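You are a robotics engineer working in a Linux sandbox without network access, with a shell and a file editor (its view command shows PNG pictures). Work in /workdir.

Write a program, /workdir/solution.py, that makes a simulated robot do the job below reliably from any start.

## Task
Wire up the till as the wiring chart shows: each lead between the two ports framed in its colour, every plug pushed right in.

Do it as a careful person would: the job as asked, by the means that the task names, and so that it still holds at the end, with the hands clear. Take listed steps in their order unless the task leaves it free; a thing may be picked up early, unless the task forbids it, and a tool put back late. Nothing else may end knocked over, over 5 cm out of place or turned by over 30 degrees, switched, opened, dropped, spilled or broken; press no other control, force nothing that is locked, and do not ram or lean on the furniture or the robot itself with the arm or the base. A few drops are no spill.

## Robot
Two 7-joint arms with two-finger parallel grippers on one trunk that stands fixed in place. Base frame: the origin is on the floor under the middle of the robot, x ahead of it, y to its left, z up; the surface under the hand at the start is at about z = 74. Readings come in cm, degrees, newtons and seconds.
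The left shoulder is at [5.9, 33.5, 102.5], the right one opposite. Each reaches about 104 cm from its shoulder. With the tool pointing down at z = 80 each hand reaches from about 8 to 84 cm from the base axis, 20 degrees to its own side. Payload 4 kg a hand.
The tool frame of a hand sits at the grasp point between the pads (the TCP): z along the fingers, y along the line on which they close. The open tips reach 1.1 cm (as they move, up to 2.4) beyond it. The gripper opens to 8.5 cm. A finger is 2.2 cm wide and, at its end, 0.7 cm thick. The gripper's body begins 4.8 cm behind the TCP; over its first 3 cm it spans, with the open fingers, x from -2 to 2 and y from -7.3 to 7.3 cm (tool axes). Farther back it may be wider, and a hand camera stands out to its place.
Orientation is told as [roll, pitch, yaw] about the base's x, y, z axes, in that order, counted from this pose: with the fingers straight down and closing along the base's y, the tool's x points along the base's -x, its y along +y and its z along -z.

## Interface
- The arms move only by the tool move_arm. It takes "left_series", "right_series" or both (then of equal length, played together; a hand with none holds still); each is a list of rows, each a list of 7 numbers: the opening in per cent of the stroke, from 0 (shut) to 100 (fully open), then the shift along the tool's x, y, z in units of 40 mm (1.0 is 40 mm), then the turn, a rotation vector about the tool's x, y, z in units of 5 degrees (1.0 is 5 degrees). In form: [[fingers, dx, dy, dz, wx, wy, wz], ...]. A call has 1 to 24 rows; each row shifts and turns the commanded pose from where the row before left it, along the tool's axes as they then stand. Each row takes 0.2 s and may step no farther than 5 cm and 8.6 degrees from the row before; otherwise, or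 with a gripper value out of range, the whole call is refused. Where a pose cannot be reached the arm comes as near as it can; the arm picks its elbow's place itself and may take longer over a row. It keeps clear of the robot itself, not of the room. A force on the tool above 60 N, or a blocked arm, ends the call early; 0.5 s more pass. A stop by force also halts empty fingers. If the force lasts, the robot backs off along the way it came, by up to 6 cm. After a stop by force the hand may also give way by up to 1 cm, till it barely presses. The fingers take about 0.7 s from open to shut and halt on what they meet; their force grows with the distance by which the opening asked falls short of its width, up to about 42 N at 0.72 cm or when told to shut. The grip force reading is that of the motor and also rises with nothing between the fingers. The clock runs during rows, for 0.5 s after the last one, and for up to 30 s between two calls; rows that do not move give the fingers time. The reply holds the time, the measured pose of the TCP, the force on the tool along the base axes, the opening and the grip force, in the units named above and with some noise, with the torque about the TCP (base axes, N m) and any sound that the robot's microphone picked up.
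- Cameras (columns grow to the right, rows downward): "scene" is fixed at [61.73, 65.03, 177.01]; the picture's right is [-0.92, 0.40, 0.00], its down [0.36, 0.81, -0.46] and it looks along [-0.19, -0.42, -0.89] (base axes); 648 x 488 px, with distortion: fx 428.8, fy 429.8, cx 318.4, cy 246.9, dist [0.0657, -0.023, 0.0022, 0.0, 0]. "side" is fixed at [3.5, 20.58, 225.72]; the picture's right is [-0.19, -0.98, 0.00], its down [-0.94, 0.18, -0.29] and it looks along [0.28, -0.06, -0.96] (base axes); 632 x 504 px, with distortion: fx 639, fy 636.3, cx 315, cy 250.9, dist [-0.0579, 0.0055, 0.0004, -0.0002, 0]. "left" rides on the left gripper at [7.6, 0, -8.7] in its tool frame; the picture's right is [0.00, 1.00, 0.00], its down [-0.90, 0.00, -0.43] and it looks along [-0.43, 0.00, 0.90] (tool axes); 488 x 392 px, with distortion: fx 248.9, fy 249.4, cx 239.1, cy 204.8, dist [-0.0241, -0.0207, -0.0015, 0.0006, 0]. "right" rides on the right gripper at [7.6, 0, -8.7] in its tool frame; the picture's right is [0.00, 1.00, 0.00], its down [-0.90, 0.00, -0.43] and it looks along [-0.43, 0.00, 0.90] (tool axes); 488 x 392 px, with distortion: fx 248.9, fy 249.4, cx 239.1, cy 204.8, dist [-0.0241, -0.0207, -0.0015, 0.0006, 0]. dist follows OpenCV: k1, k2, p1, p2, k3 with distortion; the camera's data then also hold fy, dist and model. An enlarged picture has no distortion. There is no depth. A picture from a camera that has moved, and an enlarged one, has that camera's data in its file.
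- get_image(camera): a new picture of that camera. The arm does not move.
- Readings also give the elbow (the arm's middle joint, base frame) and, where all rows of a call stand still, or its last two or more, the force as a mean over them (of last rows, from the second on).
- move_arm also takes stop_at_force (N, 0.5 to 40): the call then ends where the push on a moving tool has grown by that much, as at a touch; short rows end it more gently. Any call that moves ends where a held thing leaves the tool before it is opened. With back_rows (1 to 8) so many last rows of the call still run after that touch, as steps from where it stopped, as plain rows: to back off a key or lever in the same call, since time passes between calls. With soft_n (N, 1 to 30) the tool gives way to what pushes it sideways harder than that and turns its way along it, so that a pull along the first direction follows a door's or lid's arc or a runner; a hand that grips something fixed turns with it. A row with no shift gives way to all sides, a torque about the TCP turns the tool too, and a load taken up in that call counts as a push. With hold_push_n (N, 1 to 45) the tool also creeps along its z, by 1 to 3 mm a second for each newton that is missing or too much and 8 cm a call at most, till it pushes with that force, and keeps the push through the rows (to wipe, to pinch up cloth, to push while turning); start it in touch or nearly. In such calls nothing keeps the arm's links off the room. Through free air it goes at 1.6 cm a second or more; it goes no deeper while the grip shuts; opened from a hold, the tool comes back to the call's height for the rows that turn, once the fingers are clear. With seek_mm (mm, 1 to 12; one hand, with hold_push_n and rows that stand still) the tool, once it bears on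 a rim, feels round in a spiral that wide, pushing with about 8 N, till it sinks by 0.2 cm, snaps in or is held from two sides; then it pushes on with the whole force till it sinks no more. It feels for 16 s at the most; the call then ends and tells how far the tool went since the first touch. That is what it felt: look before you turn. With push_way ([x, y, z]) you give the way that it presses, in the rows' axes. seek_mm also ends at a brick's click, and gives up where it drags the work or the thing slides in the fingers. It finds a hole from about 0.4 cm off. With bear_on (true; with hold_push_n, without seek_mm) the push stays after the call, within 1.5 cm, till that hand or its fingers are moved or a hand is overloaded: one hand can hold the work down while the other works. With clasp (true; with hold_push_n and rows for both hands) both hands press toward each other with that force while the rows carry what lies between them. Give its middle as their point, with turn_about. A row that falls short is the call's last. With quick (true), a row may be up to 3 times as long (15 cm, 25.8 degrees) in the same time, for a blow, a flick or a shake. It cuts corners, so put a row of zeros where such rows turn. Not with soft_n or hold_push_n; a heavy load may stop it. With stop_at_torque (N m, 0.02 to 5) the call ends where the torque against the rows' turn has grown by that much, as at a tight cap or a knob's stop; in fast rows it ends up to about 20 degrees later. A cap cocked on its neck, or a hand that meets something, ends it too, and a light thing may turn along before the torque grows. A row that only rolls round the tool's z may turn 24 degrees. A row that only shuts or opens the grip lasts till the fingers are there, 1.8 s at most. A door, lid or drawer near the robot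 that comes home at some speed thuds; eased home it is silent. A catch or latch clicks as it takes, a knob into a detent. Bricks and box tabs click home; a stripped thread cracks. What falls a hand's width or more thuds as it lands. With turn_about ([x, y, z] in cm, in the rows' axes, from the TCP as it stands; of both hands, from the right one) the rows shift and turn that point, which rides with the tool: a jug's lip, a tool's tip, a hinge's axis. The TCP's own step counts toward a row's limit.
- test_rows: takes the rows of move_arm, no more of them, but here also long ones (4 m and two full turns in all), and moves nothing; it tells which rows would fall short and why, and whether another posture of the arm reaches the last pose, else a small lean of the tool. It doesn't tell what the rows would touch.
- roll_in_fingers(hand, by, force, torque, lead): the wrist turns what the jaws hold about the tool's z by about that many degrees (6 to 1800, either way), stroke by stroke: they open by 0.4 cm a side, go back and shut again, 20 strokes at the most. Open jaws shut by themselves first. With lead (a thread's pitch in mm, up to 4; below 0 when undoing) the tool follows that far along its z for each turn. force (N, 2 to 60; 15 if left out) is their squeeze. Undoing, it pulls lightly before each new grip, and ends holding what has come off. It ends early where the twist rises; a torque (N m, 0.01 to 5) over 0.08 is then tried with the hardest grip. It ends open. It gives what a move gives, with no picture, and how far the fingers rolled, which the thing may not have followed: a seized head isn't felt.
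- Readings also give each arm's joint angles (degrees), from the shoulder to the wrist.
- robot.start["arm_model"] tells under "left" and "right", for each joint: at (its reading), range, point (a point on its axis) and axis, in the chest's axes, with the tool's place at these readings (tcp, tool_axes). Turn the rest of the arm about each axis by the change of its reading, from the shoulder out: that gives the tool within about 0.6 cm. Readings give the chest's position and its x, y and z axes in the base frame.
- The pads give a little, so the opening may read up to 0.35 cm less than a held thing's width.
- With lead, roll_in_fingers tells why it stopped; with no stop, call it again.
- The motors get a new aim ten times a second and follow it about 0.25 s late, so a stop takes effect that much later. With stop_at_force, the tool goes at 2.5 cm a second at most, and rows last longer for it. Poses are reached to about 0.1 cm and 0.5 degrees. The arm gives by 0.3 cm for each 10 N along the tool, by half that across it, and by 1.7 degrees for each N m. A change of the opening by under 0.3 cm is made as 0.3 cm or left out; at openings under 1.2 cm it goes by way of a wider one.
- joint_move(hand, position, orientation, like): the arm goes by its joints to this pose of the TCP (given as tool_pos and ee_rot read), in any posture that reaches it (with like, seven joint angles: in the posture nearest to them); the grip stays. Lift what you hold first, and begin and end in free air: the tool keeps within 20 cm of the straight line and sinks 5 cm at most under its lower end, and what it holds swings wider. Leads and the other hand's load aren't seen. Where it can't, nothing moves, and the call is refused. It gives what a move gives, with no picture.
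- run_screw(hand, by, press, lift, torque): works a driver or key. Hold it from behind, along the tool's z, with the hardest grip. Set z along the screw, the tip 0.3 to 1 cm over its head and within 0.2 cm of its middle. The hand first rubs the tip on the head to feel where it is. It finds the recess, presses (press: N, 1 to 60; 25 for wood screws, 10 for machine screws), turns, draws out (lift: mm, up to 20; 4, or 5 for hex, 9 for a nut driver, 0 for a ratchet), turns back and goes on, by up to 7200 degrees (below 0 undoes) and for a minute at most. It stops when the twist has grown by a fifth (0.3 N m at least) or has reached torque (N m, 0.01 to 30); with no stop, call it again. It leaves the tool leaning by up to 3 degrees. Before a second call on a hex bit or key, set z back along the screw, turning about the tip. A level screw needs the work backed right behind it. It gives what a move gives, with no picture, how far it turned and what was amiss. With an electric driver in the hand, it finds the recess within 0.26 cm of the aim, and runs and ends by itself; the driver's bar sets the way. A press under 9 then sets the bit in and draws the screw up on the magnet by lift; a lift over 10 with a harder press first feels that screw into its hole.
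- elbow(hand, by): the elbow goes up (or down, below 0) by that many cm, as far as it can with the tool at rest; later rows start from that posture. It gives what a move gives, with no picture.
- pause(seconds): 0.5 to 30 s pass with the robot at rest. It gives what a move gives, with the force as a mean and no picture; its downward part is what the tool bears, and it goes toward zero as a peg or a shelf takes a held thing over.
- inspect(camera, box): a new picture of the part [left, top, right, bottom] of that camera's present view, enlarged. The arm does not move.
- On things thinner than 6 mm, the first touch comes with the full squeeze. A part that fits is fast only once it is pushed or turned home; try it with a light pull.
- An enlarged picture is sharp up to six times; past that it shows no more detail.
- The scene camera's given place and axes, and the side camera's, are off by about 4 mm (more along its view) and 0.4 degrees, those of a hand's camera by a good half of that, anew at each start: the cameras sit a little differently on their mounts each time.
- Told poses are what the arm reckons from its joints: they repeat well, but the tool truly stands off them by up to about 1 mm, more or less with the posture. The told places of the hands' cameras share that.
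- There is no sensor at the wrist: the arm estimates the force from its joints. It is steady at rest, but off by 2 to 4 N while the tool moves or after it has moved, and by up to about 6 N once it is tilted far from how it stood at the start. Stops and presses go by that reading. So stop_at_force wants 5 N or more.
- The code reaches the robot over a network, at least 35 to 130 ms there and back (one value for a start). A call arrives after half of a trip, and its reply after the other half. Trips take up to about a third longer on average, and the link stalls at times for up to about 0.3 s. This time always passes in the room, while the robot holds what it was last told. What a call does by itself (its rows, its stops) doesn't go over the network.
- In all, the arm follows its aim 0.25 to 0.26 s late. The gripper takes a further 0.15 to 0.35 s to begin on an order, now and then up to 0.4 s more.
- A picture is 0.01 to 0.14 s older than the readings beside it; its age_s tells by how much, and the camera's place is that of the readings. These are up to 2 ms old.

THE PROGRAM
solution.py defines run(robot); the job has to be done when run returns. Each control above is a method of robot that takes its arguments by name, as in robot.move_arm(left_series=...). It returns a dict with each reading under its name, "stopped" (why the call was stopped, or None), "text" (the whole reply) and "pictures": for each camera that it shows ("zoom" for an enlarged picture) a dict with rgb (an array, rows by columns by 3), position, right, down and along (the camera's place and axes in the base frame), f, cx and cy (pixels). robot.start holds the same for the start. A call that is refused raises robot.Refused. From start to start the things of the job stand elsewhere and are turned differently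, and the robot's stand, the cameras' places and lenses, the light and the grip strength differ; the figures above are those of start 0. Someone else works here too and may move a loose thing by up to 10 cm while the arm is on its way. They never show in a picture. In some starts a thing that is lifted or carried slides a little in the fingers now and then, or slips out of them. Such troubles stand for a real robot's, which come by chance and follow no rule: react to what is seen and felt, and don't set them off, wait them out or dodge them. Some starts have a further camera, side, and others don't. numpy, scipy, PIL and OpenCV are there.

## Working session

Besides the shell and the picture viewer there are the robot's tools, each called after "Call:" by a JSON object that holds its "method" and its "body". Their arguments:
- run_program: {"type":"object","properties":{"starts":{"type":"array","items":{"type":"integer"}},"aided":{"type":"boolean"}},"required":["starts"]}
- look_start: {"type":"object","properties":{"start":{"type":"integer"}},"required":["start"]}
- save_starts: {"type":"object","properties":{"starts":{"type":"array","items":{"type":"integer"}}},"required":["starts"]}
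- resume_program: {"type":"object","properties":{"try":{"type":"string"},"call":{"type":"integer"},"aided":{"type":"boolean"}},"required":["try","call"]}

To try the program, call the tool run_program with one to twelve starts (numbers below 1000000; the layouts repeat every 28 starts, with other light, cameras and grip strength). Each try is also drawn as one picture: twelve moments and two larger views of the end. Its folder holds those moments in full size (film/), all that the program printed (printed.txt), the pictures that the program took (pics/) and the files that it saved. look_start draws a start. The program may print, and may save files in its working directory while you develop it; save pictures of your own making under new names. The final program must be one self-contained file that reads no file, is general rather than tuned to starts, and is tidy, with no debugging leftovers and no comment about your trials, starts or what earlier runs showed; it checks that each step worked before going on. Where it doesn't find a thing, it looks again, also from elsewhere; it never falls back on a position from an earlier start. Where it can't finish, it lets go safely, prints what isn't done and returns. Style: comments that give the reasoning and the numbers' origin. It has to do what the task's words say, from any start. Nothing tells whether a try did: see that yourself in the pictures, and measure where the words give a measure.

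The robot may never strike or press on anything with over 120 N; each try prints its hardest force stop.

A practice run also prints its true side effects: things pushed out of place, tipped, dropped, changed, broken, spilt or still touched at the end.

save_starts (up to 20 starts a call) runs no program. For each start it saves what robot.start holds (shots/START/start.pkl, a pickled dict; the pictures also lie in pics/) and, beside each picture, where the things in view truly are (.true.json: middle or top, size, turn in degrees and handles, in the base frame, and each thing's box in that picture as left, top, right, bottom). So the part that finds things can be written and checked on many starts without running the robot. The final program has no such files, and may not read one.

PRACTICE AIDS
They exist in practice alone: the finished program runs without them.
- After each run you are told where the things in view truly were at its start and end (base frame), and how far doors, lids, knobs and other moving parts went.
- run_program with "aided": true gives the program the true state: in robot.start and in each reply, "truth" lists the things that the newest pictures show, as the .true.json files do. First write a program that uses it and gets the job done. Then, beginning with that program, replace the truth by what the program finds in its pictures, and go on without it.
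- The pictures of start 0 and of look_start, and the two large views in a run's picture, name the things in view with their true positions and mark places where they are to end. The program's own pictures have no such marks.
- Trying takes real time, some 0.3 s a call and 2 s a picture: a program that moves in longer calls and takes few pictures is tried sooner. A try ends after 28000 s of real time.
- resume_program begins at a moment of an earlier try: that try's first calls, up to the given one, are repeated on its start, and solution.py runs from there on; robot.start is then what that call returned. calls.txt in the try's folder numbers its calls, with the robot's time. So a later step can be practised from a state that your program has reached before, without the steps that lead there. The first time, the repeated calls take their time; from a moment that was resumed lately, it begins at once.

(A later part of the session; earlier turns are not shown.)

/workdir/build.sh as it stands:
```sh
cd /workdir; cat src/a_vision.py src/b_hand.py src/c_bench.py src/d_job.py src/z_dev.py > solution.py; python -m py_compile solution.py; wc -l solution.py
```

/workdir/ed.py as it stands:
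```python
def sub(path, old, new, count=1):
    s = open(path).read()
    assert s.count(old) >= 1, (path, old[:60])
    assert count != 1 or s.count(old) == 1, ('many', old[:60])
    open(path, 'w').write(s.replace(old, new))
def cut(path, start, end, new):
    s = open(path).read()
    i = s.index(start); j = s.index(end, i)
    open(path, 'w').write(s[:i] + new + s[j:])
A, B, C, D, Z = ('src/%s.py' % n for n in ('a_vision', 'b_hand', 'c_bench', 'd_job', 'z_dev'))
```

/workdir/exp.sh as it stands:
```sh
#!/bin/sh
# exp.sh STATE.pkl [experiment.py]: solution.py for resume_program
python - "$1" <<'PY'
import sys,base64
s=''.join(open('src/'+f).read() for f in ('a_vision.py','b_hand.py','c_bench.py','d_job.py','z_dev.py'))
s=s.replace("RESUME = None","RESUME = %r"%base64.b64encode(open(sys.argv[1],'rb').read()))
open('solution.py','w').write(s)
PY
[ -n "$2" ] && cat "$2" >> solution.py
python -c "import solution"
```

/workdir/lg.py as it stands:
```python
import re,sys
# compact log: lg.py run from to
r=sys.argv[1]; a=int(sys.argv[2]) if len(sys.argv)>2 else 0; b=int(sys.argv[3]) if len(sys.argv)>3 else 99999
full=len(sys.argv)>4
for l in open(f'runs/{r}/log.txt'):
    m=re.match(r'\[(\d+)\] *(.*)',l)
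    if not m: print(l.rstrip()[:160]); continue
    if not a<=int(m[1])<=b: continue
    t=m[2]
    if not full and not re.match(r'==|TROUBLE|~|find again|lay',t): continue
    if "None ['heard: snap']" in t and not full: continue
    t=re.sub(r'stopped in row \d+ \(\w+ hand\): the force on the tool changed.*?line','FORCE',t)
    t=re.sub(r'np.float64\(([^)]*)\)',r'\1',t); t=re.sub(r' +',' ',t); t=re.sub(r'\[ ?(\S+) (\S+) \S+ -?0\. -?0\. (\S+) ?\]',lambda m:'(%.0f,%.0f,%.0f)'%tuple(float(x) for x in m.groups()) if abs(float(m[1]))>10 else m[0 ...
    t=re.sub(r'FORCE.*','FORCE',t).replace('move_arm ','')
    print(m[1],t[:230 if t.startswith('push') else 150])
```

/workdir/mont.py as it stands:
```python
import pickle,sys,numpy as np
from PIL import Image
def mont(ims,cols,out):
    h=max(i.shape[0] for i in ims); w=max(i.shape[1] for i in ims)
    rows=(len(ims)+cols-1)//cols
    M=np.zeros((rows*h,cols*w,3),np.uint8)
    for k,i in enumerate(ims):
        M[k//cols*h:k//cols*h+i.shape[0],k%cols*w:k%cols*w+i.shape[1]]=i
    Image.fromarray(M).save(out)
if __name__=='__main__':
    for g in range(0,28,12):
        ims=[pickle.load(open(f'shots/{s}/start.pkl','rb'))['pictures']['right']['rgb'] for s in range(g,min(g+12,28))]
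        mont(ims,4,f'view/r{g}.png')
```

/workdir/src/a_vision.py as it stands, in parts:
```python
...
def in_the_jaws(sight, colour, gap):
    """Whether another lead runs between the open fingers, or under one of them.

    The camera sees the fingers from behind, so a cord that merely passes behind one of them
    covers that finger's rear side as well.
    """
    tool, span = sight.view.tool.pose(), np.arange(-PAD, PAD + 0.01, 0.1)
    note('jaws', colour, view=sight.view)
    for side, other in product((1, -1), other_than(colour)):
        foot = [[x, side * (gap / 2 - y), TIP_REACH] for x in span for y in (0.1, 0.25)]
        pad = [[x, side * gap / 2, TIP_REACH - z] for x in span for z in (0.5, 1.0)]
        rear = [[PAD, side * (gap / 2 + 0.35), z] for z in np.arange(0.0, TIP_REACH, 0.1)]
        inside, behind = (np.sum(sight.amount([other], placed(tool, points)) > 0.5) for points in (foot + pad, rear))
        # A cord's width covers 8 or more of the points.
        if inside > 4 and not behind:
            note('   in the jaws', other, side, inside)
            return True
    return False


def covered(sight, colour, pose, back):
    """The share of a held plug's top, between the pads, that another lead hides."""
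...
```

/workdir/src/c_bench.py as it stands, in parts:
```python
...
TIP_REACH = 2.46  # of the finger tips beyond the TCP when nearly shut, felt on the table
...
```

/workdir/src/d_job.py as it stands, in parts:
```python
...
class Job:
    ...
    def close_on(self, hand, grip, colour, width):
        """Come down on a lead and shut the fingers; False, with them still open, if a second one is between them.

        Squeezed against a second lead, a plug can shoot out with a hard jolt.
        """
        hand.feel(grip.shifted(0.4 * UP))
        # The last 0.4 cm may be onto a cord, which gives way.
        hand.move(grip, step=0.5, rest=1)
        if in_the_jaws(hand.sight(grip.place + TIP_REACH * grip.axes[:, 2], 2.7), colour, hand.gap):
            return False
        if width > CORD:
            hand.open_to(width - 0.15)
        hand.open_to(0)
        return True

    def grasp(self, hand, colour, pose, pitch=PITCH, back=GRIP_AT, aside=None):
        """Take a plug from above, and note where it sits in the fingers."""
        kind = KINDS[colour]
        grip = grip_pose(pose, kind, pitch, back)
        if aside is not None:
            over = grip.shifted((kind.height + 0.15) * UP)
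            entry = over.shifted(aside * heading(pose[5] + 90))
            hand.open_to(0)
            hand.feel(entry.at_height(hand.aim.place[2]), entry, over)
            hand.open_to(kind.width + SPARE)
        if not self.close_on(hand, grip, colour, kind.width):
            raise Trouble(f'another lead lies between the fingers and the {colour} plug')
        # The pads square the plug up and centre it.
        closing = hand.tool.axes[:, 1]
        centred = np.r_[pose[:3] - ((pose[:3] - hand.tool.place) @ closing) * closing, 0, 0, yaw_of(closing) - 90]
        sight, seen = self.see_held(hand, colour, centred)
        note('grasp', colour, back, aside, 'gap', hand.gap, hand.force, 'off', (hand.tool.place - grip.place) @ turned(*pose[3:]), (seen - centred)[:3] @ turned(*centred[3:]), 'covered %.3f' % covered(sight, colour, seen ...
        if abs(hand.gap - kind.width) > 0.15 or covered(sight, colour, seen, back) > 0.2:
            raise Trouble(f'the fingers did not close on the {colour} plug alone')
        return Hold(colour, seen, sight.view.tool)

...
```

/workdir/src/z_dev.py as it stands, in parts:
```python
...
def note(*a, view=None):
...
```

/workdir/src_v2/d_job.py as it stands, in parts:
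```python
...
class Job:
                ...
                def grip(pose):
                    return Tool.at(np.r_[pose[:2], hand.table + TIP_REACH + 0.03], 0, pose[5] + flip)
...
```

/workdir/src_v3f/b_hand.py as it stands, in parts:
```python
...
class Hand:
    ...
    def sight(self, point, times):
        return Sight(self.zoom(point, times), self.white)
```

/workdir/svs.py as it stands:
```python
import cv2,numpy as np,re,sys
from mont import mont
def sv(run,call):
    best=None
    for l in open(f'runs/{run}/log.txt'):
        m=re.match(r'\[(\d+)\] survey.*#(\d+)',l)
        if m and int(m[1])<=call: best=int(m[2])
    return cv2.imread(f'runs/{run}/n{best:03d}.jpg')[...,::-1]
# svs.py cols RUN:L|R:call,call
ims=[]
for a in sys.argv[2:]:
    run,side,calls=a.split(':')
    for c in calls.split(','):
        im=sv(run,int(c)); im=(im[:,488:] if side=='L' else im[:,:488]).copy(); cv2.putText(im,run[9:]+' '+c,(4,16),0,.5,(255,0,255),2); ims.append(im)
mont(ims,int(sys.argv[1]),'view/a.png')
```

```bash
cd /workdir && python - <<'EOF'
from ed import *
sub(A, '''"""Whether another lead runs between the open fingers, or under one of them.

    The camera sees the fingers from behind, so a cord that merely passes behind one of them
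    covers that finger's rear side as well.
    """''', '''"""Whether another lead runs between the fingers, or under one of them.

    The camera sees the fingers from behind, so a cord that merely passes behind one of them
    covers that finger's rear side as well, or else, on the table, up to 6 of the points at its foot.
    """''')
sub(A, "for z in np.arange(0.0, TIP_REACH, 0.1)]", "for z in np.arange(-1.0, TIP_REACH - 0.5, 0.1)]")
sub(A, """        # A cord's width covers 8 or more of the points.
        if inside > 4 and not behind:""", """        if inside > 7 and not behind:""")
sub(A, "    note('jaws', colour, view=sight.view)\n", "")
sub(D, """        if in_the_jaws(hand.sight(grip.place + TIP_REACH * grip.axes[:, 2], 2.7), colour, hand.gap):
""", """        sight = hand.sight(grip.place + TIP_REACH * grip.axes[:, 2], 2.7)
        note('jaws', colour, view=sight.view)
        if in_the_jaws(sight, colour, hand.gap):
""")
sub(D, """        if abs(hand.gap - kind.width) > 0.15 or covered(sight, colour, seen, back) > 0.2:
""", """        if (abs(hand.gap - kind.width) > 0.15 or covered(sight, colour, seen, back) > 0.2
                or in_the_jaws(sight, colour, hand.gap)):
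""")
EOF
ls runs/040_start205/state*; sh exp.sh runs/040_start205/state0417.pkl
for r in runs/040*/log.txt runs/034*/log.txt runs/030*/log.txt; do grep -H " grasp " $r | awk '$5!="None"' ; done | cut -c6-140 | head -40
```

```text
runs/040_start205/state0034.pkl
runs/040_start205/state0078.pkl
runs/040_start205/state0131.pkl
runs/040_start205/state0174.pkl
runs/040_start205/state0217.pkl
runs/040_start205/state0272.pkl
runs/040_start205/state0325.pkl
runs/040_start205/state0373.pkl
runs/040_start205/state0417.pkl
runs/040_start205/state0468.pkl
runs/040_start205/state0497.pkl
runs/040_start205/state0528.pkl
runs/040_start205/state0557.pkl
runs/040_start205/state0588.pkl
runs/040_start205/state0617.pkl
runs/040_start205/state0648.pkl
runs/040_start205/state0677.pkl
runs/040_start205/state0708.pkl
runs/040_start205/state0737.pkl
runs/040_start205/state0770.pkl
runs/040_start205/state0801.pkl
runs/040_start205/state0863.pkl
runs/040_start205/state0893.pkl
runs/040_start205/state0918.pkl
runs/040_start205/state0924.pkl
runs/040_start205/state0930.pkl
040_start200/log.txt:[440] grasp blue 1.70 -0.60 gap 1.67 [ 1.  -0.3  0. ] off [0.09 0.05 0.01] [-0.15 -0.01  0.02] covered 0.011  #82
040_start201/log.txt:[201] grasp blue 2.30 0.00 gap 1.69 [-1.6 -0.5  0.7] off [-0.02 -0.02 -0.  ] [ 0.01  0.03 -0.  ] covered 0.000  #4
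040_start201/log.txt:[477] grasp green 1.70 0.00 gap 1.80 [0.7 0.3 0.4] off [0.02 0.01 0.03] [-0.09  0.    0.  ] covered 0.156  #90
040_start202/log.txt:[406] grasp green 1.70 0.00 gap 1.79 [-0.9  0.9  1.8] off [ 0.08 -0.07  0.06] [-0.08  0.03  0.01] covered 0.000  #
040_start202/log.txt:[476] grasp white 2.30 1.80 gap 1.29 [-0.5 -0.8  0.7] off [0.1  0.01 0.02] [-0.13  0.01 -0.01] covered 0.000  #92
040_start202/log.txt:[586] grasp green 1.70 1.80 gap 1.79 [-0.1 -0.1  0.3] off [ 0.1  -0.01 -0.  ] [-0.03  0.07  0.01] covered 0.244  #
040_start204/log.txt:[519] grasp yellow 1.70 -1.80 gap 1.81 [-0.7  0.7  1.9] off [-0.01  0.02  0.01] [-0.03  0.03  0.06] covered 0.000 
040_start205/log.txt:[242] grasp red 1.70 -1.80 gap 1.19 [-1.7 -0.4  0.9] off [ 0.07 -0.01 -0.04] [ 0.93  0.02 -0.  ] covered 0.000  #5
040_start205/log.txt:[297] grasp red 2.60 1.80 gap 1.19 [ 0.5 -0.3  0.4] off [ 0.01  0.01 -0.  ] [-0.07 -0.   -0.02] covered 0.000  #58
040_start205/log.txt:[440] grasp blue 2.00 2.40 gap 1.71 [0.9 1.6 5.3] off [0.03 0.1  0.22] [ 0.18  0.07 -0.02] covered 0.000  #82
040_start206/log.txt:[738] grasp red 2.60 1.20 gap 1.19 [-0.4  1.9  0.1] off [0.01 0.01 0.02] [ 0.   -0.   -0.03] covered 0.000  #113
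040_start207/log.txt:[332] grasp green 1.70 1.80 gap 1.80 [-0.1  2.1  0.5] off [0.06 0.08 0.01] [ 0.05 -0.05  0.  ] covered 0.000  #62
040_start207/log.txt:[386] grasp red 1.70 1.20 gap 1.19 [-1.2  2.3  0.6] off [0.05 0.04 0.01] [-0.02  0.04 -0.01] covered 0.000  #70
040_start207/log.txt:[852] grasp red 1.70 1.20 gap 1.68 [-0.4  1.3  3.3] off [ 0.06 -0.08  0.1 ] [ 0.02 -0.07 -0.05] covered 0.000  #13
040_start207/log.txt:[943] grasp red 1.70 1.20 gap 1.19 [-0.4  0.6 -1.9] off [-0.04  0.    0.  ] [-0.13 -0.03 -0.02] covered 0.000  #14
040_start208/log.txt:[550] grasp blue 1.70 0.00 gap 1.68 [ 0.3 -0.6  3.9] off [-0.1   0.06 -0.06] [-0.05 -0.    0.04] covered 0.000  #9
040_start209/log.txt:[446] grasp red 2.30 0.00 gap 1.20 [-1.5  0.3  2.9] off [ 0.02 -0.    0.08] [-0.03 -0.01 -0.02] covered 0.000  #81
040_start210/log.txt:[317] grasp blue 2.00 0.00 gap 1.68 [-0.5 -1.5  0. ] off [ 0.08 -0.04 -0.01] [0.05 0.03 0.01] covered 0.000  #64
040_start211/log.txt:[442] grasp blue 2.30 0.00 gap 1.72 [ 0.7  0.4 -0.1] off [0.04 0.06 0.05] [-0.43  0.   -0.01] covered 0.000  #82
034_start169/log.txt:[514] grasp yellow 1.70 -1.80 gap 1.79 [0.7 0.9 2.1] off [0.05 0.04 0.18] [ 0.1  -0.07 -0.02] covered 0.000  #91
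034_start173/log.txt:[203] grasp blue 2.30 0.00 gap 1.68 [-0.4  0.1  3.3] off [ 0.08 -0.01  0.07] [ 0.01  0.06 -0.01] covered 0.000  #4
034_start173/log.txt:[476] grasp green 1.70 0.60 gap 1.81 [-0.1  0.   0.2] off [ 0.1  -0.02  0.04] [ 0.09 -0.06  0.01] covered 0.161  #
034_start174/log.txt:[412] grasp green 1.70 0.00 gap 1.80 [-1.7 -1.1 -0.3] off [0.07 0.08 0.12] [-0.07 -0.07  0.01] covered 0.000  #78
034_start174/log.txt:[475] grasp white 2.30 1.80 gap 1.28 [ 0.  -2.3  0.2] off [0.08 0.02 0.07] [-0.05  0.   -0.  ] covered 0.000  #90
034_start174/log.txt:[584] grasp green 1.70 1.80 gap 1.80 [-1.2 -1.   0.6] off [ 0.04  0.01 -0.01] [-0.04 -0.05 -0.01] covered 0.006  #
034_start185/log.txt:[287] grasp blue 2.60 0.60 gap 1.68 [-0.2 -0.4 -0.4] off [0.07 0.04 0.07] [-0.05 -0.04  0.  ] covered 0.000  #58
034_start185/log.txt:[338] grasp red 1.70 -1.20 gap 1.19 [-0.8 -1.8  1.4] off [-0.06  0.02  0.08] [ 0.02 -0.01  0.01] covered 0.000  #6
034_start185/log.txt:[578] grasp yellow 1.70 -1.80 gap 1.82 [-1.5 -1.9  2.2] off [ 0.02 -0.02 -0.02] [-0.19 -0.02  0.04] covered 0.000 
034_start187/log.txt:[475] grasp red 2.60 0.00 gap 1.20 [-0.5 -0.6 -2.5] off [-0.01  0.1  -0.09] [-0.05  0.02 -0.01] covered 0.000  #89
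034_start189/log.txt:[387] grasp white 2.60 -0.60 gap 1.28 [-0.8  1.  -0.9] off [-0.01 -0.13  0.  ] [-0.08 -0.    0.01] covered 0.000  
034_start190/log.txt:[275] grasp blue 1.70 0.00 gap 1.68 [-1.5 -0.9 -0.1] off [0.09 0.04 0.05] [-0.05 -0.01 -0.02] covered 0.000  #58
034_start190/log.txt:[380] grasp green 1.70 -1.80 gap 1.80 [-0.7  2.8  1.9] off [0.   0.05 0.12] [-0.1   0.05  0.03] covered 0.000  #74
034_start191/log.txt:[419] grasp red 1.70 -1.20 gap 1.20 [-1.  -0.2 -0.2] off [ 0.01 -0.03  0.  ] [ 0.   -0.01 -0.  ] covered 0.000  #7
034_start191/log.txt:[476] grasp yellow 2.30 -1.80 gap 1.79 [ 0.1 -1.   0.1] off [ 0.11 -0.06 -0.02] [-0.04  0.04  0.01] covered 0.000 
034_start193/log.txt:[275] grasp blue 2.30 0.00 gap 1.68 [ 0.1 -1.   1.1] off [-0.04  0.01  0.04] [ 0.03  0.02 -0.03] covered 0.000  #5
034_start193/log.txt:[873] grasp yellow 2.30 0.60 gap 1.81 [0.  1.4 3.8] off [-0.02  0.08  0.11] [ 0.64 -0.02  0.01] covered 0.000  #14
030_start145/log.txt:[193] grasp blue 2.30 0.00 gap 1.71 [2.6 0.5 1.4] dz -0.05 [-0.09  0.01  0.05] covered 0.000  #38
030_start145/log.txt:[379] grasp green 2.60 1.80 gap 1.80 [-0.5 -0.1  1.6] dz 0.03 [-0.01 -0.01 -0.02] covered 0.000  #66
030_start145/log.txt:[465] grasp green 2.60 2.40 gap 1.80 [-0.6 -0.3  2.5] dz 0.17 [-0.09 -0.03 -0.03] covered 0.063  #80
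030_start146/log.txt:[396] grasp green 1.70 0.00 gap 1.81 [ 2.8  0.3 -0.4] dz 0.06 [-0.08  0.04  0.01] covered 0.000  #68
```

Call:
{"method": "resume_program", "body": {"try": "040_start205", "call": 416}}

```text
start 205: the program ran to its end; ended at 781 s after 240 calls; force stops 0; side effects: none; picture: runs/041_start205/film.png
truly, at the start (base frame, cm): yellow lead middle [33.7, 21.2, 74.3]; yellow plug middle [45.6, 14.7, 74.5], turned -97.0 degrees; yellow plug middle [46.8, 24.6, 74.5], turned -97.0 degrees; blue lead middle [36.6, 43.7, 74.3]; blue plug middle [49.0, 37.7, 74.7], turned -95.0 degrees; blue plug middle [49.8, 47.7, 74.7], turned -95.0 degrees; green lead middle [34.3, -10.0, 74.3]; green plug middle [45.8, -2.8, 74.5], turned -80.0 degrees; green plug middle [47.6, -12.7, 74.5], turned -80.0 degrees; red lead middle [39.8, 7.3, 74.3]; red plug middle [52.6, 13.9, 74.6], turned -90.0 degrees; red plug middle [52.6, 3.9, 74.6], turned -90.0 degrees; white lead middle [42.2, -27.0, 74.3]; white plug middle [55.4, -30.1, 74.6], turned -125.0 degrees; white plug middle [49.7, -38.3, 74.6], turned -125.0 degrees; card terminal middle [68.0, -15.5, 77.6], turned -90.0 degrees
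truly, at the end (base frame, cm): yellow lead middle [48.7, 28.6, 75.8]; yellow plug middle [59.9, 16.3, 78.0], turned -91.0 degrees; yellow plug middle [59.9, 41.0, 78.0], turned -88.0 degrees; blue lead middle [47.9, 19.3, 75.9]; blue plug middle [60.1, 10.8, 78.0], turned -91.0 degrees; blue plug middle [60.1, 28.4, 78.0], turned -89.0 degrees; green lead middle [48.8, -6.9, 75.6]; green plug middle [59.9, 5.3, 77.9], turned -90.0 degrees; green plug middle [59.9, -15.5, 77.9], turned -90.0 degrees; red lead middle [48.8, -12.6, 76.0]; red plug middle [60.2, -0.2, 78.0], turned -90.0 degrees; red plug middle [60.2, -25.3, 78.0], turned -91.0 degrees; white lead middle [49.7, -20.4, 76.0]; white plug middle [60.0, -5.8, 78.0], turned -89.0 degrees; white plug middle [60.0, -35.0, 78.0], turned -91.0 degrees; receipt printer middle [68.1, 28.4, 79.9], turned -90.0 degrees
All ten plugs were seen to be right in.
```

```bash
cd /workdir; sh build.sh; python lg.py 041_start205 | cut -c1-170; echo; python lg.py 040_start207 | cut -c1-170
```

```text
2039 solution.py
7 == blue ('left', -12.0, True) (50,38,-12) (62,11,-0) 
24 TROUBLE another lead lies between the fingers and the blue plug 
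30 == drag blue (50,38,0) hidden False hooks {} grips 12 first True 
62 == blue ('left', -12.0, True) (44,38,0) (62,11,-0) 
107 == blue ('left', -12.0, True) (50,45,66) (60,28,4) 
124 lay down (52,27,0) 
128 ~ FORCE
140 == blue ('left', -12.0, True) (53,28,12) (60,28,4) 

43 == green ('right', -12.0, True) (49,-15,24) (61,-25,0) 
89 == blue ('left', -12.0, True) (52,26,30) (60,1,-2) 
131 == blue ('left', -12.0, True) (47,34,72) (61,19,-1) 
173 == white ('right', -12.0, True) (44,-42,-18) (60,-45,-2) 
224 == white ('right', -12.0, True) (48,-30,36) (60,-16,-2) 
277 == green ('right', -12.0, True) (46,-5,36) (61,-5,3) 
282 == drag green (46,-5,37) hidden False hooks {} grips 12 first False 
316 == green ('right', -12.0, True) (37,-12,66) (61,-5,3) 
370 == red ('right', -12.0, True) (49,-0,42) (61,-35,0) 
432 == red None (46,-21,90) (62,-10,0) 
432 == drag red (46,-21,90) hidden False hooks {} grips 12 first False 
498 == drag red (47,-17,73) hidden True hooks {} grips 12 first False 
570 == red ('right', -12.0, True) (46,-21,90) (62,-10,0) 
575 == drag red (46,-21,90) hidden False hooks {} grips 12 first False 
621 == red ('right', -12.0, True) (45,-24,96) (62,-10,0) 
632 ~ FORCE
633 ~ FORCE
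637 TROUBLE the right arm stopped: FORCE
644 == yellow ('left', -12.0, True) (52,7,6) (61,32,-6) 
689 == yellow ('left', -12.0, True) (53,-0,-78) (62,7,0) 
694 == drag yellow (53,-0,-66) hidden False hooks {} grips 6 first False 
726 == yellow ('left', -12.0, True) (49,7,-48) (62,7,0) 
769 == drag red (43,-24,108) hidden False hooks {} grips 12 first True 
836 == red ('right', -12.0, True) (43,-24,108) (62,-10,0) 
856 TROUBLE the fingers did not close on the red plug alone 
862 == drag red (43,-24,108) hidden False hooks {} grips 12 first True 
927 == red ('right', -12.0, True) (43,-24,108) (62,-10,0) 
```

View /workdir/runs/040_start207/film.png

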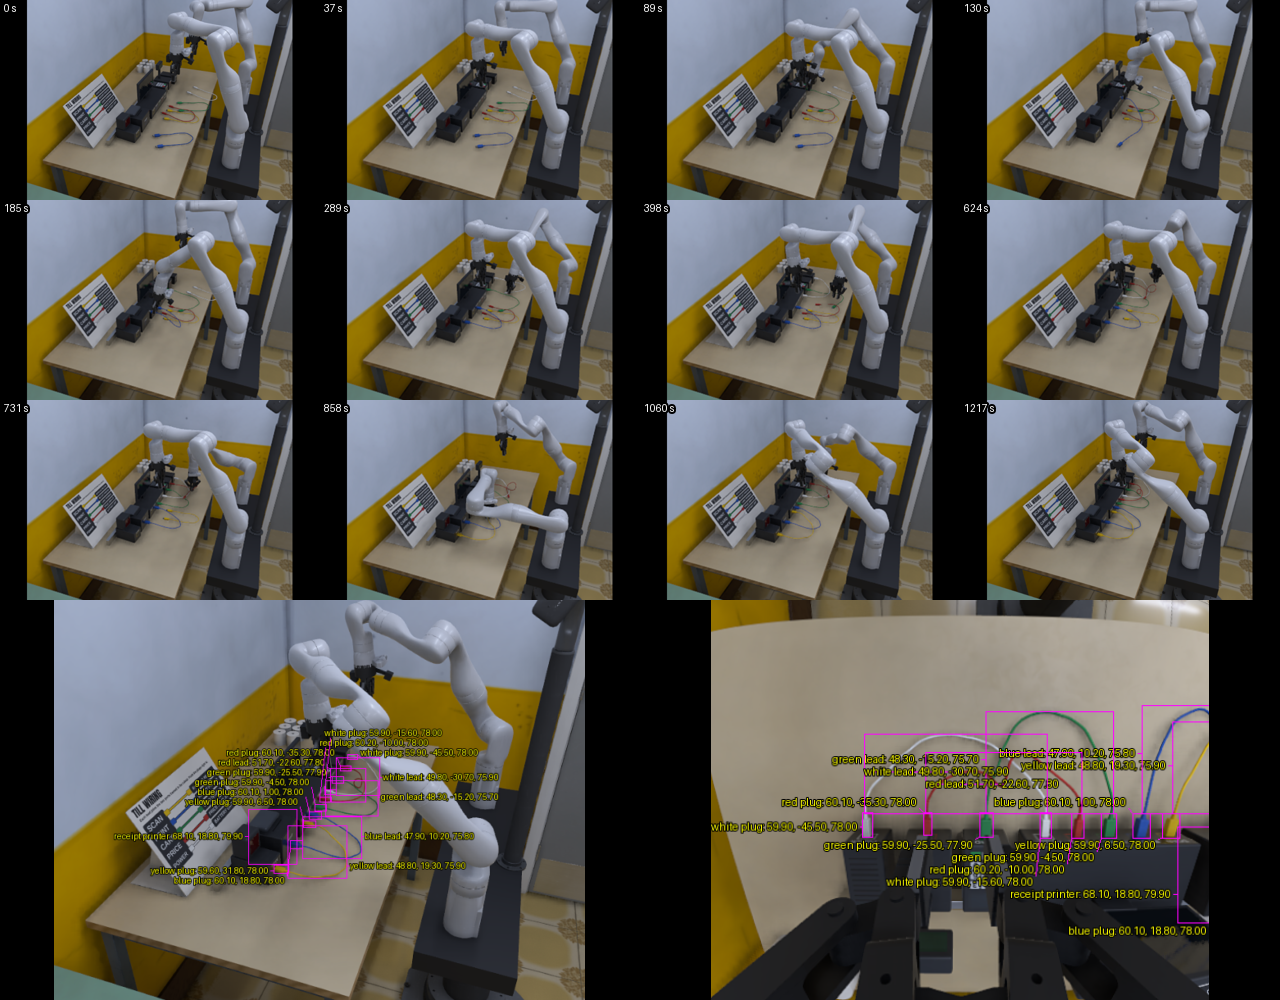

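```bash
cd /workdir && python lg.py 041_start205 107 130 full | cut -c1-220; python lg.py 040_start207 360 432 full | cut -c1-220; python svs.py 2 040_start207:R:369,431,569,768
```

```text
107 == blue ('left', -12.0, True) (50,45,66) (60,28,4) 
112 close blue (50,45,66) 0.80 moved 0.11 0.44 [0.0, 0.0, 0.0, 0.0] #16
115 jaws blue #17
118 grasp blue 2.30 None gap 1.68 [-0.2 -0.3 1.8] off [ 0.07 -0.08 -0. ] [-0.05 -0.01 0.02] covered 0.000 #18
123 dip -11.26 0.74 
123 held 1.71 slid [ 0.1 0. -0. ] #19
123 gap port [-0.07 0.04 0. 0. 0. -0.15] 0.79 #20
124 lay down (52,27,0) 
128 ~ FORCE
361 seat port 0 [ 0.17 0.02 0. 0. 0. -0.86] 0.79 #65
361 seat plug [0.05 0.01 0. 0. 0. 1.1 ] 1.00 #66
367 survey 2 r(48,-20,-54|1.1|46) y(53,-3,6|1.2|47) r(49,-0,42|1.2|46) y(52,7,6|1.1|47) #67
367 costs r-0:5.2 r-20:21.2 y-3:38.2rb y7:9.2rb 
370 == red ('right', -12.0, True) (49,-0,42) (61,-35,0) 
375 close red (49,-0,43) 1.00 moved 0.28 1.23 [0.025, 0.014, 0.041, 0.005] #68
383 jaws red #69
386 grasp red 1.70 1.20 gap 1.19 [-1.2 2.3 0.6] off [0.05 0.04 0.01] [-0.02 0.04 -0.01] covered 0.000 #70
391 dip -1.43 0.48 
391 held 1.19 slid [ 0.04 0. -0. ] #71
391 gap port [ 0.1 -0.11 0. 0. 0. 0.03] 1.00 #72
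401 ~ None ['heard: snap'] 
401 push -1.13/2,-1,2(0.01 -0.01 0) -0.94/4,-1,3(-0.01 -0.06 0) -0.69/5,-0,2(0.01 -0.03 1) -0.47/8,-0,5(-0.01 -0.04 1) -0.39/12,-0,6(0.01 -0.05 1) -0.32/15,0,6(0.00 -0.03 1) 0.04/13,-1,3(0.03 -0.03 1) heard: snap [0. 0. 
410 seat port 1 [ 0.14 -0. 0. 0. 0. 0.1 ] 0.88 #73
410 seat plug [-0.02 0.02 0. 0. 0. -0.4 ] 1.00 #74
416 survey 2 r(46,-21,90|1.1|46) y(53,-3,6|1.2|47) y(52,7,6|1.1|47) #75
416 costs r-21:-0.4 y-3:21.7b y7:1.7b 
432 == red None (46,-21,90) (62,-10,0) 
432 == drag red (46,-21,90) hidden False hooks {} grips 12 first False 
```

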